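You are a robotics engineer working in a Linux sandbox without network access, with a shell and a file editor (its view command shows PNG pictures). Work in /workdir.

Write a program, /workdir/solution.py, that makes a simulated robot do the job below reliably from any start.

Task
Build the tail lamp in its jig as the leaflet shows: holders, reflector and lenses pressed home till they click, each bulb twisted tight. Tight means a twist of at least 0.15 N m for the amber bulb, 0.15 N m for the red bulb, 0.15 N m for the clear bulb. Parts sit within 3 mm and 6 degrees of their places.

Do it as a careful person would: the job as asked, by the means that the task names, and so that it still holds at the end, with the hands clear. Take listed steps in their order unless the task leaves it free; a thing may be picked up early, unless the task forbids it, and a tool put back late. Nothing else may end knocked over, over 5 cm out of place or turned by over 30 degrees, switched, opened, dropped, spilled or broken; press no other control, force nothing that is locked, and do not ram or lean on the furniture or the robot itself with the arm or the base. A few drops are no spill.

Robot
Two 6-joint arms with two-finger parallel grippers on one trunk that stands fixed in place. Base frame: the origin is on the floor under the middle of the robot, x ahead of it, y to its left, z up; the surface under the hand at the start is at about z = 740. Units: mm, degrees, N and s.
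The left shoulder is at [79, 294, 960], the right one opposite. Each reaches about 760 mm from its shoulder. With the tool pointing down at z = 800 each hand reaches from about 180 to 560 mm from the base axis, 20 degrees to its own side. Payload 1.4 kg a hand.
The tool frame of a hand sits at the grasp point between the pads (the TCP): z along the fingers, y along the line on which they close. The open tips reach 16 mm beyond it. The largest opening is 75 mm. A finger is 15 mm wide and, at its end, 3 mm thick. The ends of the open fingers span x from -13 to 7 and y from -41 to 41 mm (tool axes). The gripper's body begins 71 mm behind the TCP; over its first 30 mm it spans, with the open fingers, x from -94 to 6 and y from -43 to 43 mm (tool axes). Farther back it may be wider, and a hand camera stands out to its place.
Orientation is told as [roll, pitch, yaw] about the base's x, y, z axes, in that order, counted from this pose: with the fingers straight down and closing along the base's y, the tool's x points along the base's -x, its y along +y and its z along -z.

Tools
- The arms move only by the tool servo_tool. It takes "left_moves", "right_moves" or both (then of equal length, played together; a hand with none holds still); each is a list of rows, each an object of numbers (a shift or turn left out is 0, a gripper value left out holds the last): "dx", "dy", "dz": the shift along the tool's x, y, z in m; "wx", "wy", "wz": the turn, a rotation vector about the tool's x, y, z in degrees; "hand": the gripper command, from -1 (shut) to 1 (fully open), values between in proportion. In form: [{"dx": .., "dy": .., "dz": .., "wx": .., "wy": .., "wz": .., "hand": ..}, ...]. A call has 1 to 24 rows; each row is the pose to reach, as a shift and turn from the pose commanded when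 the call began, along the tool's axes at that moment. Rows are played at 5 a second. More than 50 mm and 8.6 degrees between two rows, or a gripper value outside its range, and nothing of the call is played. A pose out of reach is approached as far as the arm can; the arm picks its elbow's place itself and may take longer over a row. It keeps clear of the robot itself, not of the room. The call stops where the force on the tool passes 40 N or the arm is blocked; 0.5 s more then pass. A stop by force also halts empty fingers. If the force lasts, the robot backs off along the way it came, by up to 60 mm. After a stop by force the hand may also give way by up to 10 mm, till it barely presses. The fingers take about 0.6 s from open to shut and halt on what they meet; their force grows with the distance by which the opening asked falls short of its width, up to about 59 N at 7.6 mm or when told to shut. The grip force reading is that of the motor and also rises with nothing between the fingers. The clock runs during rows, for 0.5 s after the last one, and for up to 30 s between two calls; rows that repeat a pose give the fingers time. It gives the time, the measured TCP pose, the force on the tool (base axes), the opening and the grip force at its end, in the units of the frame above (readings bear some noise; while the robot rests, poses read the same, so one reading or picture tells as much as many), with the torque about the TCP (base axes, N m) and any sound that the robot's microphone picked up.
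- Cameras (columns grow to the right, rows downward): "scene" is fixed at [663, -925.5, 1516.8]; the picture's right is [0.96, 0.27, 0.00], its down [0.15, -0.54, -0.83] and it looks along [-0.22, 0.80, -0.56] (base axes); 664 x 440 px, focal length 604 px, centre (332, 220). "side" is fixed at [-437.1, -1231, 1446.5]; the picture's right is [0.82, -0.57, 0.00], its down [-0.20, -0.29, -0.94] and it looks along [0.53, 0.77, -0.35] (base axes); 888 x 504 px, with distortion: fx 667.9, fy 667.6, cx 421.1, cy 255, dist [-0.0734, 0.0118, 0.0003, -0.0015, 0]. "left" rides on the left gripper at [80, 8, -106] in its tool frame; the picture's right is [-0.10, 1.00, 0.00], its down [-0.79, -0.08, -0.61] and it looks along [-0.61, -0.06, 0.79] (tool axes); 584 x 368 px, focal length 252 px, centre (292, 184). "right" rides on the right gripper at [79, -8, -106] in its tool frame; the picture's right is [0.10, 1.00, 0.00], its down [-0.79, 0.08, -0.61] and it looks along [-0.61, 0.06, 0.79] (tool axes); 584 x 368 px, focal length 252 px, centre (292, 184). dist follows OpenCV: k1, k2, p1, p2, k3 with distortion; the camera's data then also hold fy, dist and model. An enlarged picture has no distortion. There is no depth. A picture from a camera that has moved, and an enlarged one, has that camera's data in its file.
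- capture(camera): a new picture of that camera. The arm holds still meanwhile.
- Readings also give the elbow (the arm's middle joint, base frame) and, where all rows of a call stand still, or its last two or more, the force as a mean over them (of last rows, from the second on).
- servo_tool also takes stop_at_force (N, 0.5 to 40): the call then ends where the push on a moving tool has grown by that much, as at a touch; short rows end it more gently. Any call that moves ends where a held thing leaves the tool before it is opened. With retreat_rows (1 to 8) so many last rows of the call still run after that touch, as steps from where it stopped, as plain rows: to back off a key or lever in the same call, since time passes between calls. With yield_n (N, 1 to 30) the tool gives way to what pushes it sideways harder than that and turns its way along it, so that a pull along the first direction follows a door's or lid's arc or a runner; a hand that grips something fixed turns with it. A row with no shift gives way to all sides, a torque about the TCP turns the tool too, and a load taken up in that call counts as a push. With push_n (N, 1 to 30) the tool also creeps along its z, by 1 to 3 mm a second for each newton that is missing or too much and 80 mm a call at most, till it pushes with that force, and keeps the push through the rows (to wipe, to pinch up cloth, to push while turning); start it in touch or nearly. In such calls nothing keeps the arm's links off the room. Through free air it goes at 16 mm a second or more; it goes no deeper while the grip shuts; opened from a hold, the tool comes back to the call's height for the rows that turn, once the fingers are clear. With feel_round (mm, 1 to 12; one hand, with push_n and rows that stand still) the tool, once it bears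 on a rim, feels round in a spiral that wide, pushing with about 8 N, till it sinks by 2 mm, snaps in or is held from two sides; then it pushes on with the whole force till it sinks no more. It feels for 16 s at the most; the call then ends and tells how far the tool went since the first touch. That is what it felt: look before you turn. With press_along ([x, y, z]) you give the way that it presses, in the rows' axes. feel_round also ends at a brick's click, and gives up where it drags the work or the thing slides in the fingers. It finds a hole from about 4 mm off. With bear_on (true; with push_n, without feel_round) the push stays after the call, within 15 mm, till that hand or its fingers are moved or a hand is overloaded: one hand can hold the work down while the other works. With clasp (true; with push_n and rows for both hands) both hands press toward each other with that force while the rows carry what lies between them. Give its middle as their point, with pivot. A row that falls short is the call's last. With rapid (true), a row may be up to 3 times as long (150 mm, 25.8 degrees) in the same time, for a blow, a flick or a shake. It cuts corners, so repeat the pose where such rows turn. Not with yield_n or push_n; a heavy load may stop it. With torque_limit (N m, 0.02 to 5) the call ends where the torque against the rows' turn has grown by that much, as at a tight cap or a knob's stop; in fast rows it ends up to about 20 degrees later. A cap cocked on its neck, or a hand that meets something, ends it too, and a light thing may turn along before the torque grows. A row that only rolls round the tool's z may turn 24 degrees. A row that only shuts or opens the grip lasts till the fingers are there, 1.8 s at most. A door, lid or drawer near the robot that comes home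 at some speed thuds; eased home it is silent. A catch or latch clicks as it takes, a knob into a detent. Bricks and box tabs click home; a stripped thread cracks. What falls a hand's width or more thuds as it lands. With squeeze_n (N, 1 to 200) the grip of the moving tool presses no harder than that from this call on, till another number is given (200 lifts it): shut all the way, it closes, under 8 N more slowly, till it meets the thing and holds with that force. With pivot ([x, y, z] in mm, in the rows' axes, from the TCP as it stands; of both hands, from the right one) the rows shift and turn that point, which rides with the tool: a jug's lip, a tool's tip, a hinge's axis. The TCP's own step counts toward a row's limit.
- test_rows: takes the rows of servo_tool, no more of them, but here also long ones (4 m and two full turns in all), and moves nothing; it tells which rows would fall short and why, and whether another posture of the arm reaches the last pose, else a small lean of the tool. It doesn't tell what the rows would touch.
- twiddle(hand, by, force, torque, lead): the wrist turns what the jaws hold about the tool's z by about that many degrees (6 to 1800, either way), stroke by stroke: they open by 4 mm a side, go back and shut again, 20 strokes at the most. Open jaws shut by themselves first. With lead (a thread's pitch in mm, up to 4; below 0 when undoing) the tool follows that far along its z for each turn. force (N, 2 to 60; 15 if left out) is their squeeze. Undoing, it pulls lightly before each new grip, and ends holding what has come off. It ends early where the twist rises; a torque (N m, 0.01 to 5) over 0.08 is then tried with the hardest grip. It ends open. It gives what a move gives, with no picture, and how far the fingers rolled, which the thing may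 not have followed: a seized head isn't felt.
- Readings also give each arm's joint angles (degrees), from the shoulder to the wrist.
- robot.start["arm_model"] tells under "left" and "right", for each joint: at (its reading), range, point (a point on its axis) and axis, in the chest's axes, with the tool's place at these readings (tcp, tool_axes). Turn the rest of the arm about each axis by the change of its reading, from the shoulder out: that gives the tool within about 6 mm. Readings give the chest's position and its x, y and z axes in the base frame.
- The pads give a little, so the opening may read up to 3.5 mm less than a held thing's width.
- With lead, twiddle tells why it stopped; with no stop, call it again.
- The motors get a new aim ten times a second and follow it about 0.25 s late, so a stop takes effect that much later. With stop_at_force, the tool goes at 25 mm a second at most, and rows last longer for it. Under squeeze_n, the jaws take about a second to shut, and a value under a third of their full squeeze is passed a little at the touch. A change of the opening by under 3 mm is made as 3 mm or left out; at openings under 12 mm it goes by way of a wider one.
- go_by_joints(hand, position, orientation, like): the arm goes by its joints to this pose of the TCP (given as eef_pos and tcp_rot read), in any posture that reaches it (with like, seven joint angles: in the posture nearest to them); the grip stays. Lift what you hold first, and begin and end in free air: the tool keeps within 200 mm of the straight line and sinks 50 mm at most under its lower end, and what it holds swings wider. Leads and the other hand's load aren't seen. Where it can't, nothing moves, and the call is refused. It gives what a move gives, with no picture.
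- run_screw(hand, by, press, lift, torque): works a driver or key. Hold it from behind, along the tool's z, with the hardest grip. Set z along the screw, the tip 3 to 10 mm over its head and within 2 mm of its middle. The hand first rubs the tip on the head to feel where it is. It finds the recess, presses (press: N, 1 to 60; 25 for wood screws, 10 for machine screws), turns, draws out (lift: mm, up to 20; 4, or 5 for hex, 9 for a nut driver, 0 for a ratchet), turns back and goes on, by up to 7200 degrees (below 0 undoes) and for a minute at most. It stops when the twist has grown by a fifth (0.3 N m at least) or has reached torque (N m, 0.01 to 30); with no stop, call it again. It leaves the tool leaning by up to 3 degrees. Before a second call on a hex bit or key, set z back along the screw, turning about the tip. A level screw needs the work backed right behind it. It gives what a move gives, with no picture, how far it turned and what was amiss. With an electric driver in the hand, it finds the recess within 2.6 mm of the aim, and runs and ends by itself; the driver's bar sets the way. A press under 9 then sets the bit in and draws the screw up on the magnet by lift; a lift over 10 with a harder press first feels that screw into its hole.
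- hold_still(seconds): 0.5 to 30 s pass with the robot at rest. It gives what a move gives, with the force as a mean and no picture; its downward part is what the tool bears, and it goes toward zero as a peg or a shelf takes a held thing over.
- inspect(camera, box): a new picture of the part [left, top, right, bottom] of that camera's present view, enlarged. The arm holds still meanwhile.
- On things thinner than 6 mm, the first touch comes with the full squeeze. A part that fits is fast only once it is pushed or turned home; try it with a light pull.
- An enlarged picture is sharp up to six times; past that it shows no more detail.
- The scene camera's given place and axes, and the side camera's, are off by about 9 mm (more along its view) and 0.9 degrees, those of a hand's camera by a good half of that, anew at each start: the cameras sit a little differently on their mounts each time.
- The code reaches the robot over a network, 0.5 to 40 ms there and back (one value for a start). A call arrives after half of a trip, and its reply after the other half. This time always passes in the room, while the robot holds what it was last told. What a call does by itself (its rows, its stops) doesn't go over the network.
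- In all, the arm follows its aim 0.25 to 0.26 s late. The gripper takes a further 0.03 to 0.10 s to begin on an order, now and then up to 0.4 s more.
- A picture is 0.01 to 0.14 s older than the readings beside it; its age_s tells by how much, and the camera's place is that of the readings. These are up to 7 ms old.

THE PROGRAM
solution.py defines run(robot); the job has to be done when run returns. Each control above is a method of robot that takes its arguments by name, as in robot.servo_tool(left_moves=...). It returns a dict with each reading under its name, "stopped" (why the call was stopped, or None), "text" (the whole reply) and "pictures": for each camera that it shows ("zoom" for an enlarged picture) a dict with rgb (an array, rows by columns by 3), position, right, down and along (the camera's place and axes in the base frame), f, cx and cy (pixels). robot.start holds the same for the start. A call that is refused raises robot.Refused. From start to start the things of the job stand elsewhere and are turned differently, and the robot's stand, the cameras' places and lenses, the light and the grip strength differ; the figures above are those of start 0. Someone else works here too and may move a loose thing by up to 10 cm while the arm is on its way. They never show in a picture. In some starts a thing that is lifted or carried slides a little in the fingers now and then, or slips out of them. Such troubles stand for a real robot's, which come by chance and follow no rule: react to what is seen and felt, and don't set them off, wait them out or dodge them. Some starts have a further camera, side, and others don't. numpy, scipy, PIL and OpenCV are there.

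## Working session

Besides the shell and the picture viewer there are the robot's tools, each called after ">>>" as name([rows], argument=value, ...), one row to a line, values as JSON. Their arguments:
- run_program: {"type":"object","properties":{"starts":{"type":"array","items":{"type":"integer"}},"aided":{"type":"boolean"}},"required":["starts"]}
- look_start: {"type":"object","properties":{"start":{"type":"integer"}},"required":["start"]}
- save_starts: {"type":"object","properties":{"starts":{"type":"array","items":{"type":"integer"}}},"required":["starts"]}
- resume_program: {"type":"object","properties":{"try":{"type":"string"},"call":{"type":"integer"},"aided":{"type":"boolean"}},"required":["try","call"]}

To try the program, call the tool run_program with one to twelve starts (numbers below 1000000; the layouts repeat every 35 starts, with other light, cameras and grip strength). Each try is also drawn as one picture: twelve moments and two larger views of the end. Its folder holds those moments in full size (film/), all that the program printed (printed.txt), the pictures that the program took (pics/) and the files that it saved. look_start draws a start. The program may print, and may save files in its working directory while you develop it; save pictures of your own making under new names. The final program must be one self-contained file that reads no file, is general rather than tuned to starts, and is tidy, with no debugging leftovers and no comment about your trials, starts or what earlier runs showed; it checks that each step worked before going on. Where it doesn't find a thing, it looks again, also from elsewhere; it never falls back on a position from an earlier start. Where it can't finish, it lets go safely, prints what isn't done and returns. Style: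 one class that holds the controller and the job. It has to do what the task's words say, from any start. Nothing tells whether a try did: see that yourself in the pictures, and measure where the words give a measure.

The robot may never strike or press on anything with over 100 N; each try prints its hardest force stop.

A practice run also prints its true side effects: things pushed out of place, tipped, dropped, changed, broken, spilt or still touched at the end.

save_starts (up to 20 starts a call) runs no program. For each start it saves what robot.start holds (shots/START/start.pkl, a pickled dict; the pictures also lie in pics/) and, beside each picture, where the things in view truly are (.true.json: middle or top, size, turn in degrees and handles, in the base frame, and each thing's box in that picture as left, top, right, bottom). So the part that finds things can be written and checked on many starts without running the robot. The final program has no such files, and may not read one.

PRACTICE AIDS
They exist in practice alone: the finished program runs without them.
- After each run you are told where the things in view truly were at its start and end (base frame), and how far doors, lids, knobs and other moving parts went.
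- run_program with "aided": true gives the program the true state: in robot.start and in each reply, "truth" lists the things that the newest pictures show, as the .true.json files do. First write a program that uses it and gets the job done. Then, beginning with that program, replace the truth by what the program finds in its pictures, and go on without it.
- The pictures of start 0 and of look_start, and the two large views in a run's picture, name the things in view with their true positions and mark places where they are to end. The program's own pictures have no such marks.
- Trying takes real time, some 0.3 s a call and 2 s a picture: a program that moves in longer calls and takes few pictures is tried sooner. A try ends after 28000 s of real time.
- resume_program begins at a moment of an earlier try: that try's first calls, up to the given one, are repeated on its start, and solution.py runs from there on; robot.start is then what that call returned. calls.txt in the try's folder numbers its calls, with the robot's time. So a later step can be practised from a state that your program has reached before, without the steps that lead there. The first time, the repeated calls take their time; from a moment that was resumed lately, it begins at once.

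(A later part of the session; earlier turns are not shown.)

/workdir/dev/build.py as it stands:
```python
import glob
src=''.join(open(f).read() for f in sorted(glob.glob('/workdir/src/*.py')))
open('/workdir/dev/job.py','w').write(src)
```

```bash
cd /workdir; cat src/70_seating.py
```

```text
    # ------------------------------------------------------------ seating the parts

    def lamp_shift(self, view):
        """By what motion the jig and the lamp in it lie off their known place in a view, if they show."""
        lamp = self.jig
        if self.housing.home:
            shape = join(lamp.shape, moved(self.housing.shape, inv(lamp.T) @ self.housing.T))
            lamp = Record(**{**vars(lamp), "shape": shape, "members": [self.housing]})
        tools = self.links(view.hand, view.joints + np.eye(7, 6) * JOINT_PLAY)[0]
        J = between(lamp.T, tools[6] @ inv(tools[:6]) @ lamp.T)
        fit = self.refit(view, lamp, lamp.T, J.T @ J + np.diag(np.square([1.3, 1.3, 1.3, .4, .4, .3])), 5)
        return fit.T @ inv(lamp.T) if fit and fit.found > .5 else None

    def line_up(self, thing, hand):
        """The tool's pose that seats the held thing, as one picture shows both.

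        Where the housing hides the jig, the jig's surveyed place will do."""
        places = np.array([self.seat(thing), self.tool(hand) @ thing.grip])
        view = self.picture(hand, np.vstack(apply(places, thing.corners)), 2.2)
        self.check_grip(view)
        off = self.lamp_shift(view)
        if off is None:
            off = self.lamp_shift(self.picture(hand))
        if off is None and thing is self.housing:
            off = np.eye(4)
        return None if off is None else self.upright(hand, off @ places[0])

    def approach(self, thing, move):
        """Brings the held thing to just over its seat and gives the tool's pose that seats it."""
        hand, fit = move.hand, FITS[thing.kind]
        for _ in range(4):
            goal = self.line_up(thing, hand) if self.still_holds(hand) else None
            if goal is None or angle_between(goal[:3, 2], move.release[:3, 2]) > 14:
                break
            miss = between(shift(z=fit.entry + 6) @ goal, self.tool(hand))
            if norm(miss[:3]) < 6 and norm(miss[3:]) < 5:
                return goal
            climb = goal[2, 3] + fit.hover - self.aim(hand)[2, 3]
            if climb > 8:
                self.rise(hand, climb)
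            if not (self.steer(hand, shift(z=fit.hover) @ goal, 3)
                    and self.steer(hand, shift(z=fit.entry + 6) @ goal, 3)):
                self.rise(hand, 12)
        self.failed += [move.release] * (thing.tries > 1)
        return None

    def press(self, hand, thing):
        """Presses a part straight down, harder and harder, till it clicks or gives way without a click.

        A click may still come, or be told, while the load is being taken off."""
        fit, start, level = FITS[thing.kind], self.aim(hand), self.height(hand)
        for load in range(10, fit.press + 12, 4):
            gone = level - self.height(hand) > 2 * fit.catch + 3.5
            if self.clicks or gone or self.force(hand)[2] > fit.press or self.bear(hand, start, load):
                break
        if self.clicks < 1:
            self.bear(hand, start, 0)
        thing.snapped |= self.clicks > 0

    def shows_lamp_raised(self, view, part, by):
        """Whether a view shows the lamp about so much higher at a part's place, rather than in the jig."""
        places = [self.housing.T, shift(z=by) @ self.housing.T]
        fits = [self.refit(view, self.housing, T, self.spread(self.housing, T, 2.5, 3.5, 1.5, 1)) for T in places]
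        best = {False: 0, True: 0}
        for fit in filter(None, fits):
            raised = ((fit.T - self.housing.T) @ self.place_in_housing(part))[2, 3] > max(by / 2, 6)
            best[raised] = max(best[raised], fit.found)
        return best[True] > max(best[False] + .1, .45)

    def caught(self, hand):
        """Whether the held part has been right in, so that the lamp rises with it.  It is then put back down."""
        part = self.held[hand]
        seated = shift(z=self.seat(part)[2, 3] - (self.aim(hand) @ part.grip)[2, 3]) @ self.aim(hand)
        self.steer(hand, shift(z=LIGHT_PULL) @ seated, 4)
        if not self.shows_lamp_raised(self.picture(hand), part, self.height(hand) - seated[2, 3]):
            return False
        self.lower(hand, shift(z=-5) @ seated)
        return True

    def leave(self, thing, hand):
        """Lets go of a thing in its seat."""
        self.ease(hand)
        self.let_go(hand, FITS[thing.kind].gap)
        thing.T = shift(z=FITS[thing.kind].catch) @ self.seat(thing)
        return True

    def insert(self, thing, move):
        """Brings the held thing into its seat, presses it if it has to click, and lets go of it there.

        Where it stays on the rim, it is not pressed, which would tilt it against its neighbours, but lined
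        up anew and then tried a little to each side.  A bulb swings between the pads at such a touch, so it
        gets only one try from each grasp."""
        hand, fit = move.hand, FITS[thing.kind]
        if not self.travel(hand, shift(z=fit.hover) @ move.release, rest=2):
            return False
        if thing.kind == "lens":
            self.jaws(hand, 0, SQUEEZE)
        offsets = np.vstack([np.zeros((2, 3)), ring(fit.play, 0, n=4)[[1, 3, 0, 2]],
                             np.zeros((1, 3)), ring(1.6 * fit.play, 0, n=4)])
        for attempt, (x, y, _) in enumerate(offsets[thing.tries - 1:thing.tries] if thing.kind == "bulb" else offsets):
            goal = None if self.popped else self.approach(thing, move)
            if goal is None:
                break
            self.steer(hand, shift(x, y, fit.entry + 2.5) @ goal, 2.5)
            self.clicks = 0
            left = self.lower(hand, shift(x, y, fit.catch - 5) @ goal) + fit.catch - 5
            inside = left < (fit.entry + fit.catch) / 2 or thing.kind == "bulb" and self.caught(hand)
            if fit.press and (self.clicks or left < (fit.entry + fit.catch) / 2 + 1.2 + attempt / 4):
                self.press(hand, thing)
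            if self.still_holds(hand) and (thing.snapped or inside and (fit.entry > 10 or attempt > 5)):
                return self.leave(thing, hand)
            self.steer(hand, shift(z=fit.entry + 6) @ goal, 4)
        self.rise(hand, fit.hover)
        return False

    def push_home(self, thing):
        """Presses on a part in its seat with the fingertips.  Tells whether it was felt at about its height."""
        relief, top = self.relief(), self.seat(thing)[:3, 3]
        top[2] = under(relief[0], top)
        T = (shift(*top) @ turn(2, np.arange(0, 360, 15))[:, None] @ turn(1, np.arange(-36, 37, 12))
             @ pose(axes=DOWN) @ shift(z=-16))
        T = T.reshape(-1, 4, 4)
        costs = {hand: self.tool_costs(hand, shift(z=4) @ T, 6, relief) for hand in SIDE}
        hand = min(costs, key=lambda hand: costs[hand].min())
        goal = T[costs[hand].argmin()]
        if not self.travel(hand, shift(z=40) @ goal, 17, 2):
            return False
        off = self.lamp_shift(self.picture(hand))
        goal = goal if off is None else off @ goal
        self.steer(hand, shift(z=14) @ goal, 3)
        self.clicks = 0
        felt = 1 < self.lower(hand, shift(z=-9) @ goal) < 15
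        if felt or self.clicks:
            self.press(hand, thing)
        self.rise(hand, HOVER)
        return felt

    def sight_seated(self, view, thing, expected):
        """The fit of a thing that is expected in its seat, with the lamp's shift in that view, if both show."""
        off = self.lamp_shift(view)
        if off is None:
            return None
        for spread in ((1.2, 1.8, 1.5, 1), (3.5, 3, 7, 3)):
            fit = self.refit(view, thing, off @ expected, self.spread(thing, expected, *spread))
            if fit and fit.found > .55 and fit.colour > .3:
                fit.T, fit.off = self.untwisted(thing, fit.T, expected), off
                return fit
        return None

    def sightings_of(self, thing, expected):
        """The fits of a thing that is expected in its seat, from one side after the other."""
        hand = "left" if self.jig.T[1, 3] > 0 else "right"
        hand = min(SIDE, key=lambda h: (norm(self.aim(h)[:3, 3] - self.parking(h)[:3, 3]) < 60, h != hand))
        for yaw in (None, -60 * SIDE[hand], 40 * SIDE[hand]):
            view = self.look(hand, self.jig.T[:3, 3], 240, apply(self.jig.T, self.jig.corners), yaw, opening=FULL_OPEN)
            fit = self.sight_seated(view, thing, expected)
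            if fit:
                yield fit

    def check_housing(self):
        """Looks at the housing and notes whether it sits in the jig."""
        housing, housing.home = self.housing, False
        for fit in self.sightings_of(housing, self.jig.T):
            if np.less(self.apart(housing, fit.T, fit.off @ self.jig.T), (3, 2.5)).all():
                housing.T = self.jig.T @ step(between(fit.off @ self.jig.T, fit.T) * (.6, .6, 0, 0, 0, .6))
                housing.home = True
                break
        return housing.home

    def left_standing(self, thing):
        """Whether a part that was let go in its seat is still seen there, straight or not."""
        if (thing is self.housing or thing.T is None or self.holder_of(thing)
                or self.apart(thing, thing.T, self.seat(thing))[0] > 12):
            return False
        fit = next(self.sightings_of(thing, thing.T), None)
        if fit and self.apart(thing, fit.T, fit.off @ self.seat(thing))[1] > 7:
            thing.T = inv(fit.off) @ fit.T
        return bool(fit)

    def overhead(self, thing, longest=0):
        """The easiest grasp from above of a seated thing, and how far it can turn clockwise from there."""
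        relief, moves = self.relief(thing), []
        for hand in SIDE:
            for grasp in (grasp for grasp in thing.grasps if abs(grasp.lean) <= 36 and grasp.seating < HOPELESS):
                poses = grasp.poses[::-1]
                cost = worst = self.tool_costs(hand, thing.T @ poses, grasp.width, relief) + abs(grasp.lean) / 12
                for k in range(longest // 15 + 1):
                    worst = np.maximum(worst, np.roll(cost, -k))
                    if k >= 2 or not longest:
                        moves.append(Record(hand=hand, grasp=grasp, grip=inv(poses[worst.argmin()]), skew=0,
                                            stroke=15 * k, cost=worst.min() + longest / (15 * k or 1)))
        return min(moves, key=lambda move: move.cost)

    def take_seated(self, thing, move):
        """Grips a thing that stands in its seat.  Where it doesn't show time and again, the lamp tells its place."""
        standing, opening = thing.T, min(move.grasp.width + 30, FULL_OPEN)
        if not self.travel(move.hand, shift(z=40) @ standing @ inv(move.grip), opening, 2):
            return False
        view = self.picture(move.hand, self.surroundings(thing, 30))
        fit = self.sight_seated(view, thing, standing)
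        off = self.lamp_shift(view) if not fit and thing.tries > 3 else None
        if not fit and off is None:
            self.failed += [self.aim(move.hand)] * 2
            return False
        seen = fit.T if fit else off @ standing
        thing.T = shift(*apply(seen, move.grasp.point) - apply(standing, move.grasp.point)) @ standing
        return self.take(thing, move)

    def reseat(self, thing):
        """Takes a thing that stands in its seat with a straighter grasp, and seats it anew unless it is fast.

        One that is fast, and bears the whole press without a click, has clicked before."""
        move = self.overhead(thing)
        move.release = self.seat(thing) @ inv(move.grip)
        if not self.take_seated(thing, move):
            return False
        self.clicks = 0
        if not self.caught(move.hand):
            return self.insert(thing, move)
        if FITS[thing.kind].press:
            self.press(move.hand, thing)
            thing.snapped = True
        return self.leave(thing, move.hand)

    def twist(self, hand, angles, **options):
        """Turns the held bulb clockwise.  The hand bears on it meanwhile, which keeps the holder from turning along."""
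        axis = shift(*apply(self.aim(hand) @ self.held[hand].grip, (0, 0, GLOBE_Z)))
        return self.play(hand, axis @ turn(2, -np.array(angles)) @ inv(axis) @ self.aim(hand), None, 1,
                         load=BEARING, **options)

    def tighten(self, bulb):
        """Twists a bulb that stands in its holder, stroke by stroke, till it is felt to bear the torque.

        A stop that comes before the thread can have run out has to be felt twice."""
        standing, turned = bulb.T, 0
        for _ in range(7):
            move = self.overhead(bulb, 165)
            if not self.take_seated(bulb, move):
                bulb.T = standing
                return False
            hand, start, torque = move.hand, self.tool(move.hand), 0
            self.bear(hand, start, BEARING / 2)
            self.bear(hand, start, BEARING)
            if self.twist(hand, np.arange(5, move.stroke - 9, 5), torque_limit=TIGHT + .03):
                self.bear(hand, self.tool(hand), BEARING)
                for _ in range(10):
                    self.twist(hand, [.9])
                    torque = self.reading[hand + "_moment"][2] - WRIST_FRICTION
                    if torque > TIGHT + .02:
                        break
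            turned += norm(between(start, self.tool(hand))[3:])
            self.ease(hand)
            self.let_go(hand)
            bulb.T = standing
            if torque >= TIGHT:
                if turned > 60:
                    return True
                turned = 60
        return False
```

```bash
cd /workdir; cat src/40_room.py src/45_plan.py src/50_survey.py
```

```text
    # ------------------------------------------------------------ keeping clear

    def relief(self, *but, floor=0):
        """Height maps of the bench and all that stands on it, by how many mm they are widened."""
        heights = np.full(MAP_CELLS, BENCH_Z + floor, np.float32)
        heights[:int((self.chest[0] + SLAB_FRONT - 8) / CELL)] = self.chest[2] + SLAB_TOP - 8
        for thing in self.known(*but):
            for body in thing.shape.solids:
                corners = apply(thing.T, body.corners)
                i, j = np.nonzero(chart(corners))
                top = corners[:, 2].max()
                if thing.kind == "leaflet":
                    depth = apply(inv(thing.T), np.c_[(np.c_[i, j] + .5) * CELL + MAP_CORNER, i * 0 + BENCH_Z])[:, 1]
                    top = BENCH_Z + (top - BENCH_Z) * ramp(depth, -8, body.corners[:, 1].max() - 8)
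                heights[i, j] = np.maximum(heights[i, j], top)
        if self.jig.T is not None:
            heights[:, int((self.jig.T[1, 3] - BENCH_X[0] - MAP_CORNER[1]) / CELL):] = 2000
        return {by: cv2.dilate(heights, cv2.getStructuringElement(cv2.MORPH_ELLIPSE, (by + 1, by + 1)))
                for by in (0, 2, 4, 8, 16)}

    @staticmethod
    def above(heights, points):
        """The least height of each set of points over a height map."""
        return (points[..., 2] - under(heights, points)).min(-1)

    def body_room(self, hand, T, width, relief):
        """How far the gripper's body and the wrist stay above the things and off the other arm."""
        points = hand_points(width)
        P = self.bulk(hand, T, points[points[:, 2] < -30])
        parked = np.maximum(np.maximum(SIDE[hand] * P[..., 1] + 230, P[..., 0] - 400), 940 - P[..., 2]).min(-1)
        return np.minimum(self.above(relief[16], P), parked)

    def path_room(self, hand, T, relief):
        """How far the hand and what it holds stay above the things at the tool poses T."""
        room = np.minimum(self.body_room(hand, T, self.width(hand), relief) - 8,
                          self.above(relief[8], apply(T, hand_points(self.width(hand)))))
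        thing = self.held[hand]
        if thing:
            room = np.minimum(room, self.above(relief[8], apply(T @ thing.grip, thing.shape.edges[::7, :3])))
        return room

    def ways(self, hand, goal, floor):
        """Paths to a tool pose: first the clear ones, from the lowest up, then the less clear ones."""
        start, relief, others = self.aim(hand), self.relief(floor=floor), []
        needed = min(5, self.margin(hand, np.array([start, goal])).min() - .5)
        rooms = np.insert(np.minimum(self.path_room(hand, np.array([start, goal]), relief) - 1, 14), 1, 14)
        for pull in (0, 60, -50, 130):
            for level in (0, 80, 95, 110, 130, 170, 230):
                ends = []
                for T in (start, goal):
                    inward = unit(np.r_[self.shoulder[hand][:2] - T[:2, 3], 0])
                    lifted = shift(*pull * inward[:2], max(BENCH_Z + level - T[2, 3], abs(pull) / 3)) @ T
                    ends += [lifted if self.margin(hand, lifted) > needed or not pull
                             else shift(z=lifted[2, 3] - T[2, 3]) @ T]
                legs = [[start, ends[0]], [ends[0], *self.joint_path(hand, *ends)],
                        subdivide(ends[1], [ends[1], goal], 22, 7)]
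                merit = 0
                for leg, room in zip(legs, rooms):
                    fine = np.array(subdivide(leg[0], leg, 12, 4))
                    merit += (min(self.path_room(hand, fine, relief).min() - room, 0)
                              + 5 * min(self.margin(hand, fine).min() - needed, 0))
                path = [B for leg in legs for A, B in zip(leg, leg[1:]) if norm(between(A, B)) > .05] or [goal]
                if merit == 0:
                    yield path
                else:
                    others.append((merit - len(others) / 10, path))
        yield from (path for _, path in sorted(others, key=lambda way: -way[0])[:5])

    def travel(self, hand, goal, opening=None, rest=1):
        """Brings the tool to a pose, with the other arm parked.  Tells whether it got there.

        Where the robot can follow none of the paths, it goes half way and tries anew from there."""
        other, opening = "right" if hand == "left" else "left", None if self.held[hand] else opening
        if (norm(self.aim(other)[:3, 3] - self.parking(other)[:3, 3]) > 60
                and norm(between(goal, self.parking(hand))) > 1):
            self.travel(other, self.parking(other), rest=0)
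        for floor in (LENS_TOP - 10, LENS_TOP + 25, LENS_TOP + 25):
            whole, again = tee(islice(self.ways(hand, goal, floor), 8))
            halves = (path[:len(path) // 2] for path in again if len(path) > 5)
            path = next((path for path in chain(whole, halves) if self.in_reach(hand, path)), None)
            if not path:
                break
            arrives = norm(between(path[-1], goal)) < 1
            if self.play(hand, path, opening, rest if arrives else 2):
                self.failed.append(goal)
            elif arrives:
                return True
            else:
                self.take_stock(hand)
            if self.held[hand] and not self.still_holds(hand):
                return False
        self.failed += [goal] * 3
        return False

    def parking(self, hand):
        return pose(self.shoulder[hand] + (205, 30 * SIDE[hand], 35), about(1, -9) @ DOWN)

    def look(self, hand, point, distance, points=None, yaw=None, pitch=0, roll=0, opening=None):
        """Looks at a point from as near the wished side as can be reached."""
        radial = np.degrees(np.arctan2(*(point - self.shoulder[hand])[1::-1]))
        yaw = radial if yaw is None else yaw
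        options = [(abs(dy) / 30 + abs(dp) / 15 + dd / 40 + abs(roll - r) / 15,
                    self.viewpoint(hand, point, distance + dd, yaw + dy, pitch + dp, r))
                   for dy in range(-90, 91, 15) for dp in range(-45, 31, 15) for dd in (0, 35, 80, 140, 220)
                   for r in {roll, 0}]
        T = np.array([T for _, T in options])
        margin = self.margin(hand, T)
        cost = (np.array([c for c, _ in options]) + 2 * np.maximum(6 - margin, 0) + 20 * ramp(margin, 3, 0)
                + np.maximum(22 - self.path_room(hand, T, self.relief(floor=LENS_TOP - 10)), 0))
        any(self.travel(hand, T[k], opening, 2) for k in cost.argsort()[:12:4])
        return self.picture(hand, points)

    # ------------------------------------------------------------ planning

    def tool_costs(self, hand, T, width, relief):
        """How awkward it is to come down to the tool poses T with the jaws round so wide a thing."""
        cost = np.full(T.shape[:-2], 999.)
        fit = (T[..., 2, 2] < -.42) & (np.abs(T[..., 2, 1]) < .3)
        margin = np.minimum(self.margin(hand, T[fit]), self.margin(hand, shift(z=HOVER) @ T[fit]))
        fit[fit] = margin > -1
        T, margin, opening = T[fit], margin[margin > -1], min(width + 2 * JAW_GAP, FULL_OPEN)
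        if len(T):
            points = hand_points(opening)
            fingers, body = apply(T, points[points[:, 2] > -30]), apply(T, points[points[:, 2] < -30])
            cost[fit] = (2 * ramp(margin, 16, 4) + 20 * ramp(margin, 4, -1)
                         + (angle_between(T[:, :3, 2], (0, 0, -1)) / 30) ** 2 + 15 * np.abs(T[:, 2, 1])
                         + sum(weight * ramp(self.above(relief[by], fingers), 1, -4)
                               for by, weight in ((0, 25), (2, 6), (4, 2), (8, 1)))
                         + 25 * ramp(self.above(relief[4], body), 6, -4)
                         + 6 * ramp(self.body_room(hand, T, opening, relief), 14, -20)
                         + sum(3 * (norm(T[:, :2, 3] - F[:2, 3], axis=1) < 25)
                               * ramp(norm(T[:, :3, :3] - F[:3, :3], axis=(1, 2)), 1.2, 0) for F in self.failed))
        return cost

    def grasp_costs(self, thing, places, relief):
        """For each place of a thing and each pair of hand and grasp, the least cost and its tool pose."""
        costs, poses = [], []
        for hand in SIDE:
            for grasp in thing.grasps:
                T = places[:, None] @ grasp.poses
                cost = self.tool_costs(hand, T, grasp.width, relief) + grasp.cost
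                costs.append(cost.min(1))
                poses.append(T[np.arange(len(T)), cost.argmin(1)])
        return np.stack(costs, 1), np.stack(poses, 1)

    def free_places(self, thing, relief):
        """Resting poses of a thing on the open bench, each well apart from the other things."""
        nearest = max(250, self.jig.T[0, 3] + BENCH_Y[0] + 45)
        x, y = np.meshgrid(np.arange(nearest, 621, 15.), self.jig.T[1, 3] + np.arange(-330, 331, 15.))
        spots = np.c_[x.ravel(), y.ravel(), np.full(x.size, BENCH_Z)]
        bench = chart(apply(self.jig.T, [(x, y, 0) for x in BENCH_X for y in BENCH_Y]))
        clear = cv2.distanceTransform(bench * (relief[0] < BENCH_Z + 1), cv2.DIST_L2, 5) * CELL
        for spot in self.taken:
            spots = spots[norm(spots - spot, axis=1) > 45]
        turns = np.concatenate([turn(2, np.arange(0, 360 / thing.symmetry if thing.symmetry else 1, 15)
                                     if rest[2, 2] > .9 else np.arange(0, 360, 20)) @ rest for rest in thing.rests[:3]])
        outlines = apply(turns, thing.shape.edges[::len(thing.shape.edges) // 60, :3])
        room = np.array([under(clear, spots[:, None] + outline).min(1) for outline in outlines]).T
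        merit = np.minimum(room.max(1), 60) - norm(spots[:, :2] - (400, 0), axis=1) / 15
        chosen = []
        while len(chosen) < 9 and merit.max() > -15:
            k = merit.argmax()
            chosen.append(shift(*spots[k]) @ turns[room[k] > min(22, room[k].max() - 4)])
            merit[norm(spots - spots[k], axis=1) < 75] = -99
        return np.concatenate(chosen)

    def plan(self, thing):
        """The next move of a thing on the easiest way to its seat; a thing in the way goes aside.

        A thing that is hard to take may be taken askew, which the closing jaws put right, and set down nearer."""
        relief, ways = self.relief(thing), [(hand, grasp) for hand in SIDE for grasp in thing.grasps]
        skews = FITS[thing.kind].skew * np.array([0, -.5, .5, -1, 1])
        sunk = self.support(thing, middle_of(thing)) - apply(thing.T, thing.corners)[:, 2].min()
        lies = shift(z=np.clip(sunk, 0, 4)) @ askew(thing, thing.grasps[0].point, skews)
        takes, tools = self.grasp_costs(thing, lies, relief)
        takes += np.where(skews, 6 + np.abs(skews) / 4, 0)[:, None]
        if self.holder_of(thing):
            takes[:] = [0 if self.held[hand] is thing and grasp is thing.grasp else 999 for hand, grasp in ways]
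        seat = self.seat(thing)
        (seating,), (seat_tools,) = self.grasp_costs(thing, seat[None],
                                                     self.relief(*self.loose()) if thing.aside else relief)
        seating += [grasp.seating * (thing.errand is None) for _, grasp in ways]
        best, lie = (takes[0] + seating).argmin(), 0
        cost, place, release = (takes[0] + seating)[best] + 999 * thing.aside, seat, seat_tools[best]
        regrasp = REGRASP * max(thing.moves, 1)
        if cost > regrasp + 3:
            places = self.free_places(thing, relief)
            there, poses = self.grasp_costs(thing, places, relief)
            onward = seating
            for _ in range(3):
                by_bench = there + regrasp + (there + onward).min(1)[:, None]
                onward = np.minimum(seating, by_bench.min(0))
            total = takes.min(0) + by_bench
            k, way = np.unravel_index(total.argmin(), total.shape)
            if total[k, way] < cost:
                best, lie, cost, place, release = way, takes[:, way].argmin(), total[k, way], places[k], poses[k, way]
        hand, grasp = ways[best]
        if cost > AWKWARD and self.holder_of(thing):
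            return self.anyhow(thing, places[:, :3, 3])
        if cost > HOPELESS:
            hand = min(SIDE, key=lambda hand: norm(middle_of(thing) - self.shoulder[hand]))
        grip = inv(grasp.poses[0]) if self.holder_of(thing) else inv(tools[lie, best]) @ lies[lie]
        return Record(hand=hand, grasp=grasp, grip=grip, skew=skews[lie], release=release, cost=cost,
                      final=place is seat)

    def anyhow(self, thing, spots):
        """The move that puts a held thing on the bench as it hangs, where no resting pose can be reached."""
        hand = self.holder_of(thing)
        T = (pose(spots)[:, None] @ pose(axes=about(2, np.arange(-90, 91, 30)) @ DOWN)).reshape(-1, 4, 4)
        T[:, 2, 3] += BENCH_Z - apply(T @ thing.grip, thing.corners)[..., 2].min(1)
        release = T[self.tool_costs(hand, T, thing.width, self.relief()).argmin()]
        return Record(hand=hand, grasp=thing.grasp, grip=thing.grip, release=release, cost=AWKWARD, final=False)

    def holder_of(self, thing):
        """The hand that holds a thing, if any."""
        return next((hand for hand in SIDE if self.held[hand] is thing), None)

    def loose(self):
        return [t for t in self.things.values() if t.grasps and not t.home]

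    @staticmethod
    def place_in_housing(part):
        if part.kind == "reflector":
            return shift(REFLECTOR_X, 0, DECK)
        colours = HOLDER_COLOURS if part.kind == "holder" else LAMP_COLOURS
        height = {"holder": DECK - FLANGE, "bulb": DECK - FLANGE + HOLDER_TOP - BORE, "lens": DECK}[part.kind]
        return shift(SOCKET_X[colours.index(part.name.split()[0])], 0, height)

    def seat(self, thing):
        """Where a thing is to end, or to go first on an errand."""
        if thing.errand is not None:
            return thing.errand
        if thing is self.housing:
            return self.jig.T.copy()
        return (self.housing.T if self.housing.home else self.jig.T) @ self.place_in_housing(thing)

    # ------------------------------------------------------------ the survey

    def jig_sightings(self, hand):
        return sum(s.of_jig and s.hand == hand for s in self.sightings)

    def note_jig(self, view, T, reach):
        """Fits the jig near a pose and takes that into the calibration, unless the view has given a better fit."""
        fit = fit_edges(view, self.jig.shape, T, self.spread(self.jig, T, 10, 10, 4, 4), reach, view.mask)
        if fit and fit.found > max(view.found, .55) and fit.count > 100:
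            if self.jig.T is None:
                self.jig.T = fit.T
            self.note(view, fit, (.4, .4, .4, .15, .15, .15), True)

    def sight_jig(self, views):
        """Looks for the jig in the best of these views."""
        fit = self.find(self.jig, views, slack=6, tries=3)
        if fit and fit.quality > .3:
            self.note_jig(fit.view, fit.T, 5)

    def overlook(self, hand):
        """Views from high above that cover an arm's side of the bench, each time from other places."""
        s, views, aside = SIDE[hand], [], (0, 1, -1)[self.rounds[hand] % 3]
        self.rounds[hand] += 1
        for x, y, yaw, pitch in ((270, 330, 0, 0), (430, 330, 0, -2), (405, 80, -15, -8), (280, 40, -15, 0)):
            axes = about(2, s * (yaw - 15 * aside)) @ about(1, pitch) @ DOWN
            self.travel(hand, pose((x, s * (y + 40 * aside), 960), axes), 0, 2)
            views.append(self.picture(hand))
        return views

    def get_bearings(self, hand):
        """Calibrates an arm and gives its views of the bench."""
        s, views = SIDE[hand], self.overlook(hand)
        self.balance(views[1])
        self.sight_jig(views)
        if self.jig.T is None:
            return views
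        for view in views:
            self.place_view(view)
        if self.things["leaflet"].T is None:
            self.find_leaflet(views)
        for distance, yaw, pitch, roll in ((330, 0, 15, 0), (290, 45, 10, 0), (250, 10, -15, 20),
                                           (240, -10, 20, -20), (290, -50, 0, 0), (210, -10, 0, 0)):
            view = self.look(hand, self.jig.T[:3, 3], distance, None, s * yaw, pitch, s * roll)
            self.sight_jig([view])
            views.append(view)
        for view in 2 * views[::-1]:
            self.place_view(view)
            off = self.lamp_shift(view)
            if off is not None:
                self.note_jig(view, off @ self.jig.T, 3)
        return views

    def survey(self):
        """Calibrates both arms and finds all things.  Tells whether it found the jig."""
        views = []
        for hand in SIDE:
            self.sight_fingers(self.make_view(hand, self.robot.start["pictures"][hand], self.width(hand)))
        for hand in 3 * list(SIDE):
            if self.jig_sightings(hand) < 4:
                views += self.get_bearings(hand)
        if self.jig.T is None:
            return False
        for view in views:
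            self.place_view(view)
        self.find_leaflet(views)
        for thing in self.things.values():
            if thing.kind not in ("jig", "leaflet"):
                self.accept(thing, self.find(thing, views, slack=2), .1)
        return True

    @staticmethod
    def accept(thing, fit, least):
        """Takes a fit as a thing's pose if it is good enough.

        Turns that don't show are left out, and a thing that all but rests is taken to rest."""
        if not fit or fit.quality < least:
            return False
        axes = fit.T[:3, :3]
        if not thing.symmetry:
            x, y, z = axes[:, 2]
            axes = about(2, np.degrees(np.arctan2(y, x))) @ about(1, angle_between((x, y, z), (0, 0, 1)))
        up = max((rest[2, :3] for rest in thing.rests), key=lambda up: up @ axes[2])
        thing.leans = angle_between(up, axes[2]) > (3 if thing.grasps else 15)
        level = step(np.r_[0, 0, 0, np.degrees(np.cross(up, axes[2])) * (not thing.leans)])
        thing.T, thing.quality = pose(apply(fit.T, thing.middle), axes) @ level @ shift(*-thing.middle), fit.quality
        if not thing.grasps:
            thing.T[2, 3] = BENCH_Z
        return True

    def surroundings(self, thing, by):
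        return middle_of(thing) + (thing.radius + by) * np.vstack([np.eye(3)[:2], -np.eye(3)[:2],
                                                                   (0, 0, .4), (0, 0, -.4)])

    def examine(self, thing, view):
        """The best fit of a thing near its last place, resting or leaning."""
        fit = self.find(thing, [view], thing.T, tries=3)
        if fit and fit.quality < .6:
            leaning = self.find(thing, [view], fit.T, slack=8, tries=2)
            if leaning and leaning.quality > 1.15 * fit.quality:
                fit = leaning
        return self.which_way_up(thing, view, fit) if fit and thing.kind == "lens" else fit

    def sign_of_lie(self, view, lens, T):
        """Over 1 where a view shows a lens lying at T: by its rings or, upside down, by the bench seen through it."""
        facing = abs(unit(apply(T, lens.middle) - view.T[:3, 3]) @ T[:3, 2])
        sign = (facing > .25) * ring_strength(view, T) / (.24 if abs(T[2, 2]) > .7 else .15)
        if T[2, 2] < -.7:
            bore = covered(view, T, rect(22, 22, 0)) & covered(view, T, rect(22, 22, LENS_TOP)) & ~view.mask
            if bore.sum() > 100:
                sign = max(sign, 1.2 - self.colour_map(view, lens.colour)[bore].mean())
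        return sign

    def which_way_up(self, lens, view, fit):
        """A lens is all but a cube, so its top has to be told apart.  Failing that, a fallen one's fit is poor."""
        middle = shift(*lens.middle)
        lies = fit.T @ middle @ pose(axes=Rotation.create_group("O").as_matrix()) @ inv(middle)
        lies = [T for T in lies if any(rest[2, :3] @ T[2, :3] > .7 for rest in lens.all_rests)]
        signs = [self.sign_of_lie(view, lens, T) for T in lies]
        if max(signs) < 1.5 and fit.quality > .2:
            close = self.picture(view.hand, apply(fit.T, lens.corners), 1.3)
            signs = [self.sign_of_lie(close, lens, T) for T in lies]
        T, sure = lies[np.argmax(signs)], max(signs) > 1 and fit.quality > .2
        if T[:3, 2] @ fit.T[:3, 2] < .5 and (sure or lens.rests is lens.all_rests):
            lens.rests = lens.all_rests
            fit = self.find(lens, [view], T, slack=3, tries=0)
        if fit and not sure and lens.rests is lens.all_rests:
            fit.quality = min(fit.quality, .3)
        return fit

    def locate(self, thing):
        """Finds a thing and its neighbours in a close look; searches the bench if it has gone.

        A poor fit will do at last, but never on the lamp, where the hand could take something else for it.
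        Further looks at a lens are slanting ones, which show its rings also where it lies on its side."""
        for attempt in range(6):
            if attempt > 2:
                thing.rests = thing.all_rests
            if thing.T is None and not self.search(thing):
                return False
            hand, spot = self.plan(thing).hand, middle_of(thing)
            radial = np.degrees(np.arctan2(*(spot - self.shoulder[hand])[1::-1]))
            view = self.look(hand, spot, max(185, 2.1 * thing.radius), self.surroundings(thing, 45),
                             radial + (0, 0, 45, -45, 80, -80)[attempt],
                             -18 if attempt and thing.kind == "lens" else 10, opening=FULL_OPEN)
            fit = self.examine(thing, view)
            on_lamp = fit and self.support(thing, apply(fit.T, thing.middle)) > BENCH_Z + BOARD_TOP + 5
            if self.accept(thing, fit, .45 if on_lamp else .35 if attempt < 3 else .2):
                if norm(middle_of(thing) - spot) < 35:
                    for other in self.loose():
                        if other is not thing and other.T is not None and norm(middle_of(other) - spot) < 75:
                            self.accept(other, self.find(other, [view], other.T, tries=2), .4)
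                    return True
            elif not self.accept(thing, self.find(thing, [self.picture(hand)], thing.T, slack=2), .15) or attempt == 3:
                thing.T = None if attempt % 2 else thing.T
        return False

    def search(self, thing):
        """Looks over the whole bench for a thing."""
        views = []
        for hand in SIDE:
            views += self.overlook(hand)
            if self.accept(thing, self.find(thing, views, slack=2), .4):
                return True
        return self.accept(thing, self.find(thing, views, slack=4, tries=10), .1)
```

```bash
cd /workdir; python3 dev/build.py; cp dev/droptest.py solution.py; echo ok
```

```text
ok
```

>>> run_program(starts=[4006,4007,4008,4009,4010,4011], aided=true)

```text
start 4006: the program ran to its end; ended at 639 s after 498 calls; force stops 0; side effects: none; picture: runs/084_start4006/film.png
truly, at the start (base frame, mm): tail lamp housing middle [522.0, 464.0, 752.0], turned -81.0 degrees; green bulb holder middle [757.0, -39.0, 755.0], turned -127.0 degrees; blue bulb holder middle [548.0, 88.0, 763.0], turned 129.0 degrees; yellow bulb holder middle [432.0, 2.0, 755.0], turned -37.0 degrees; amber bulb middle [486.0, -131.0, 761.0], turned 97.0 degrees; red bulb middle [479.0, -214.0, 751.0], turned 138.0 degrees; clear bulb middle [557.0, -32.0, 751.0], turned -127.0 degrees; red reflector middle [578.0, -270.0, 747.0], turned -85.0 degrees; amber lens middle [621.0, 336.0, 768.0], turned 167.0 degrees; red lens middle [415.0, 365.0, 768.0], turned 70.0 degrees; clear lens middle [411.0, 500.0, 768.0], turned 128.0 degrees; orange lead middle [377.0, -405.0, 743.0]; orange plug middle [356.0, -503.0, 747.0], turned -180.0 degrees; orange plug middle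 [398.0, -503.0, 747.0], turned -180.0 degrees; white lead middle [465.0, -405.0, 743.0]; white plug middle [444.0, -503.0, 747.0], turned -180.0 degrees
truly, at the end (base frame, mm): tail lamp housing middle [549.0, 150.0, 760.0], turned -90.0 degrees; green bulb holder middle [757.0, -39.0, 755.0], turned -127.0 degrees; blue bulb holder middle [372.0, 43.0, 755.0], turned 55.0 degrees; yellow bulb holder middle [432.0, 2.0, 755.0], turned -37.0 degrees; amber bulb middle [486.0, -131.0, 761.0], turned 97.0 degrees; red bulb middle [479.0, -214.0, 751.0], turned 138.0 degrees; clear bulb middle [449.0, -36.0, 751.0], turned 177.0 degrees; red reflector middle [578.0, -270.0, 747.0], turned -85.0 degrees; amber lens middle [621.0, 336.0, 768.0], turned 167.0 degrees; red lens middle [345.0, 80.0, 768.0], turned 112.0 degrees; clear lens middle [537.0, -26.0, 768.0], turned 175.0 degrees; orange lead middle [377.0, -405.0, 743.0]; orange plug middle [356.0, -503.0, 747.0], turned -180.0 degrees; white lead middle [465.0, -405.0, 743.0]; orange plug middle [398.0, -503.0, 747.0], turned -180.0 degrees; white plug middle [444.0, -503.0, 747.0], turned -180.0 degrees
The red lens slipped out of the right hand.
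The clear lens slipped out of the right hand.
Not done: green holder, blue holder, yellow holder, amber bulb, red bulb, clear bulb, reflector, amber lens, red lens, clear lens

start 4007: the program ran to its end; ended at 792 s after 560 calls; force stops 0; side effects: none; picture: runs/084_start4007/film.png
truly, at the start (base frame, mm): tail lamp housing middle [354.0, 38.0, 752.0], turned -86.0 degrees; green bulb holder middle [400.0, -171.0, 755.0], turned 169.0 degrees; blue bulb holder middle [306.0, -379.0, 755.0], turned -123.0 degrees; yellow bulb holder middle [516.0, -68.0, 763.0], turned -42.0 degrees; amber bulb middle [561.0, -181.0, 754.0], turned 58.0 degrees; red bulb middle [310.0, -227.0, 751.0], turned 121.0 degrees; clear bulb middle [459.0, -254.0, 755.0], turned 120.0 degrees; red reflector middle [484.0, -447.0, 747.0], turned 151.0 degrees; amber lens middle [547.0, 307.0, 768.0], turned -54.0 degrees; red lens middle [529.0, 208.0, 768.0], turned -29.0 degrees; clear lens middle [445.0, 286.0, 768.0], turned -2.0 degrees; orange lead middle [327.0, -605.0, 743.0]; white lead middle [415.0, -605.0, 743.0]; orange plug middle [306.0, -703.0, 747.0], turned -180.0 degrees; orange plug middle [348.0, -703.0, 747.0], turned 180.0 degrees; white plug middle [394.0, -703.0, 747.0], turned -180.0 degrees
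truly, at the end (base frame, mm): tail lamp housing middle [500.0, -49.0, 760.0], turned -90.0 degrees; green bulb holder middle [499.0, 37.0, 769.0], turned -95.0 degrees; blue bulb holder middle [499.0, -25.0, 769.0], turned 155.0 degrees; yellow bulb holder middle [500.0, -87.0, 769.0], turned 62.0 degrees; amber bulb middle [500.0, 37.0, 792.0], turned 105.0 degrees; red bulb middle [499.0, -26.0, 792.0], turned 109.0 degrees; clear bulb middle [500.0, -88.0, 792.0], turned 75.0 degrees; red reflector middle [500.0, -143.0, 773.0], turned -90.0 degrees; amber lens middle [499.0, 37.0, 795.0], turned -180.0 degrees; red lens middle [499.0, -25.0, 795.0], turned -89.0 degrees; clear lens middle [500.0, -87.0, 795.0], turned 90.0 degrees; bulb board middle [443.0, -327.0, 751.0], turned -91.0 degrees; orange lead middle [327.0, -605.0, 743.0]; white lead middle [415.0, -605.0, 743.0]; green lead middle [503.0, -605.0, 743.0]
The clear lens slipped out of the left hand.
The tail lamp is built.

start 4008: the program ran to its end; ended at 937 s after 677 calls; force stops 0; side effects: none; picture: runs/084_start4008/film.png
truly, at the start (base frame, mm): tail lamp housing middle [247.0, 259.0, 752.0], turned 89.0 degrees; green bulb holder middle [400.0, -234.0, 756.0], turned 0.0 degrees; blue bulb holder middle [266.0, -26.0, 755.0], turned -7.0 degrees; yellow bulb holder middle [407.0, -36.0, 756.0], turned 146.0 degrees; amber bulb middle [499.0, -34.0, 751.0], turned -85.0 degrees; red bulb middle [457.0, -262.0, 751.0], turned -175.0 degrees; clear bulb middle [553.0, -81.0, 751.0], turned 37.0 degrees; red reflector middle [333.0, 101.0, 747.0], turned 101.0 degrees; amber lens middle [577.0, 247.0, 768.0], turned -165.0 degrees; red lens middle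 [445.0, 376.0, 768.0], turned 141.0 degrees; clear lens middle [341.0, 268.0, 768.0], turned 127.0 degrees; orange lead middle [277.0, -405.0, 743.0]; white lead middle [365.0, -405.0, 743.0]; orange plug middle [298.0, -503.0, 747.0], turned 180.0 degrees; orange plug middle [256.0, -503.0, 747.0], turned -180.0 degrees; white plug middle [344.0, -503.0, 747.0], turned -180.0 degrees
truly, at the end (base frame, mm): tail lamp housing middle [450.0, 149.0, 760.0], turned -90.0 degrees; green bulb holder middle [450.0, 235.0, 769.0], turned 162.0 degrees; blue bulb holder middle [450.0, 173.0, 769.0], turned -15.0 degrees; yellow bulb holder middle [450.0, 111.0, 769.0], turned 27.0 degrees; amber bulb middle [450.0, 235.0, 792.0], turned 178.0 degrees; red bulb middle [450.0, 173.0, 792.0], turned 130.0 degrees; clear bulb middle [450.0, 111.0, 792.0], turned 83.0 degrees; red reflector middle [450.0, 55.0, 773.0], turned 90.0 degrees; amber lens middle [450.0, 235.0, 795.0], turned 90.0 degrees; red lens middle [450.0, 173.0, 795.0], turned -90.0 degrees; clear lens middle [450.0, 111.0, 795.0], turned 179.0 degrees; orange lead middle [277.0, -405.0, 743.0]; white lead middle [365.0, -405.0, 743.0]; orange plug middle [256.0, -503.0, 747.0], turned -180.0 degrees; orange plug middle [298.0, -503.0, 747.0], turned 180.0 degrees; white plug middle [344.0, -503.0, 747.0], turned -180.0 degrees
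The amber lens slipped out of the left hand.
The red lens slipped out of the left hand.
The clear lens slipped out of the left hand.
The tail lamp is built.

start 4009: the program ran to its end; ended at 1029 s after 711 calls; force stops 0; side effects: none; picture: runs/084_start4009/film.png
truly, at the start (base frame, mm): tail lamp housing middle [302.0, -5.0, 752.0], turned 94.0 degrees; green bulb holder middle [470.0, -315.0, 755.0], turned -97.0 degrees; blue bulb holder middle [535.0, -231.0, 755.0], turned -107.0 degrees; yellow bulb holder middle [335.0, -218.0, 765.0], turned 136.0 degrees; amber bulb middle [385.0, -320.0, 751.0], turned 70.0 degrees; red bulb middle [438.0, -2.0, 759.0], turned -95.0 degrees; clear bulb middle [226.0, -52.0, 751.0], turned 138.0 degrees; red reflector middle [248.0, -168.0, 747.0], turned 170.0 degrees; amber lens middle [339.0, 294.0, 768.0], turned 117.0 degrees; red lens middle [631.0, 349.0, 768.0], turned -67.0 degrees; clear lens middle [512.0, 387.0, 768.0], turned 2.0 degrees; bulb board middle [391.0, -218.0, 751.0], turned -89.0 degrees; orange lead middle [277.0, -505.0, 743.0]; white lead middle [365.0, -505.0, 743.0]
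truly, at the end (base frame, mm): tail lamp housing middle [448.0, 51.0, 760.0], turned -90.0 degrees; green bulb holder middle [448.0, 137.0, 769.0], turned -6.0 degrees; blue bulb holder middle [448.0, 75.0, 769.0], turned -124.0 degrees; yellow bulb holder middle [448.0, 13.0, 769.0], turned 137.0 degrees; amber bulb middle [448.0, 137.0, 792.0], turned 75.0 degrees; red bulb middle [448.0, 75.0, 792.0], turned 125.0 degrees; clear bulb middle [449.0, 12.0, 793.0], turned 100.0 degrees; red reflector middle [448.0, -43.0, 773.0], turned 91.0 degrees; amber lens middle [448.0, 137.0, 795.0], turned -90.0 degrees; red lens middle [448.0, 75.0, 795.0], turned -180.0 degrees; clear lens middle [448.0, 13.0, 795.0], turned -90.0 degrees; bulb board middle [391.0, -218.0, 751.0], turned -89.0 degrees; orange lead middle [277.0, -505.0, 743.0]; white lead middle [365.0, -505.0, 743.0]; green lead middle [453.0, -505.0, 743.0]; orange plug middle [256.0, -603.0, 747.0], turned -180.0 degrees
The amber lens slipped out of the left hand.
The red lens slipped out of the left hand.
The clear lens slipped out of the left hand.
The tail lamp is built.

start 4010: the program ran to its end; ended at 899 s after 643 calls; force stops 0; side effects: none; picture: runs/084_start4010/film.png
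truly, at the start (base frame, mm): tail lamp housing middle [294.0, 130.0, 752.0], turned -98.0 degrees; green bulb holder middle [626.0, -281.0, 755.0], turned 76.0 degrees; blue bulb holder middle [505.0, -327.0, 755.0], turned -133.0 degrees; yellow bulb holder middle [404.0, -395.0, 755.0], turned -135.0 degrees; amber bulb middle [440.0, -8.0, 759.0], turned 40.0 degrees; red bulb middle [354.0, -66.0, 751.0], turned 89.0 degrees; clear bulb middle [487.0, 10.0, 759.0], turned -65.0 degrees; red reflector middle [253.0, -69.0, 747.0], turned 92.0 degrees; amber lens middle [379.0, 378.0, 768.0], turned -76.0 degrees; red lens middle [609.0, 311.0, 768.0], turned 15.0 degrees; clear lens middle [536.0, 420.0, 768.0], turned -61.0 degrees; orange lead middle [277.0, -505.0, 743.0]; white lead middle [366.0, -505.0, 743.0]; orange plug middle [298.0, -603.0, 747.0], turned -180.0 degrees; green lead middle [454.0, -505.0, 743.0]; orange plug middle [256.0, -603.0, 747.0], turned -180.0 degrees
truly, at the end (base frame, mm): tail lamp housing middle [450.0, 50.0, 760.0], turned -90.0 degrees; green bulb holder middle [450.0, 136.0, 769.0], turned 64.0 degrees; blue bulb holder middle [450.0, 74.0, 769.0], turned -116.0 degrees; yellow bulb holder middle [450.0, 12.0, 769.0], turned 131.0 degrees; amber bulb middle [450.0, 136.0, 792.0], turned -133.0 degrees; red bulb middle [450.0, 73.0, 793.0], turned 84.0 degrees; clear bulb middle [449.0, 12.0, 792.0], turned 76.0 degrees; red reflector middle [450.0, -44.0, 773.0], turned 91.0 degrees; amber lens middle [450.0, 136.0, 795.0], turned -91.0 degrees; red lens middle [450.0, 74.0, 795.0], turned -90.0 degrees; clear lens middle [450.0, 12.0, 795.0], turned 89.0 degrees; bulb board middle [399.0, -225.0, 751.0],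 turned -90.0 degrees; orange lead middle [277.0, -505.0, 743.0]; white lead middle [366.0, -505.0, 743.0]; green lead middle [454.0, -505.0, 743.0]; orange plug middle [298.0, -603.0, 747.0], turned -180.0 degrees
The housing slipped out of the left hand.
The amber lens slipped out of the left hand.
The red lens slipped out of the left hand.
The clear lens slipped out of the left hand.
The tail lamp is built.

start 4011: the program ran to its end; ended at 895 s after 672 calls; force stops 0; side effects: none; picture: runs/084_start4011/film.png
truly, at the start (base frame, mm): tail lamp housing middle [373.0, 367.0, 752.0], turned 59.0 degrees; green bulb holder middle [629.0, -224.0, 755.0], turned 106.0 degrees; blue bulb holder middle [378.0, -190.0, 765.0], turned -99.0 degrees; yellow bulb holder middle [526.0, 147.0, 763.0], turned -72.0 degrees; amber bulb middle [455.0, -245.0, 761.0], turned -86.0 degrees; red bulb middle [618.0, -50.0, 751.0], turned -58.0 degrees; clear bulb middle [329.0, -212.0, 755.0], turned 173.0 degrees; red reflector middle [376.0, -24.0, 747.0], turned -27.0 degrees; amber lens middle [538.0, 307.0, 768.0], turned -52.0 degrees; red lens middle [576.0, 458.0, 768.0], turned 180.0 degrees; clear lens middle [615.0, 160.0, 768.0], turned -91.0 degrees; orange lead middle [327.0, -455.0, 743.0]; orange plug middle [306.0, -553.0, 747.0], turned -180.0 degrees; orange plug middle [348.0, -553.0, 747.0], turned 180.0 degrees; white lead middle [415.0, -455.0, 743.0]; white plug middle [394.0, -553.0, 747.0], turned -180.0 degrees
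truly, at the end (base frame, mm): tail lamp housing middle [499.0, 100.0, 760.0], turned -90.0 degrees; green bulb holder middle [500.0, 186.0, 769.0], turned 144.0 degrees; blue bulb holder middle [500.0, 124.0, 769.0], turned -100.0 degrees; yellow bulb holder middle [499.0, 62.0, 769.0], turned -17.0 degrees; amber bulb middle [500.0, 186.0, 792.0], turned 16.0 degrees; red bulb middle [500.0, 124.0, 792.0], turned -140.0 degrees; clear bulb middle [499.0, 62.0, 792.0], turned 124.0 degrees; red reflector middle [499.0, 6.0, 773.0], turned -90.0 degrees; amber lens middle [500.0, 186.0, 795.0], turned 180.0 degrees; red lens middle [490.0, 123.0, 797.0], turned 86.0 degrees; clear lens middle [615.0, 160.0, 768.0], turned -91.0 degrees; orange lead middle [327.0, -455.0, 743.0]; bulb board middle [431.0, -231.0, 751.0], turned -100.0 degrees; white lead middle [415.0, -455.0, 743.0]; orange plug middle [306.0, -553.0, 747.0], turned -180.0 degrees; orange plug middle [348.0, -553.0, 747.0], turned 180.0 degrees
The amber bulb slipped out of the right hand.
The red lens slipped out of the left hand.
Not done: red lens, clear lens
```

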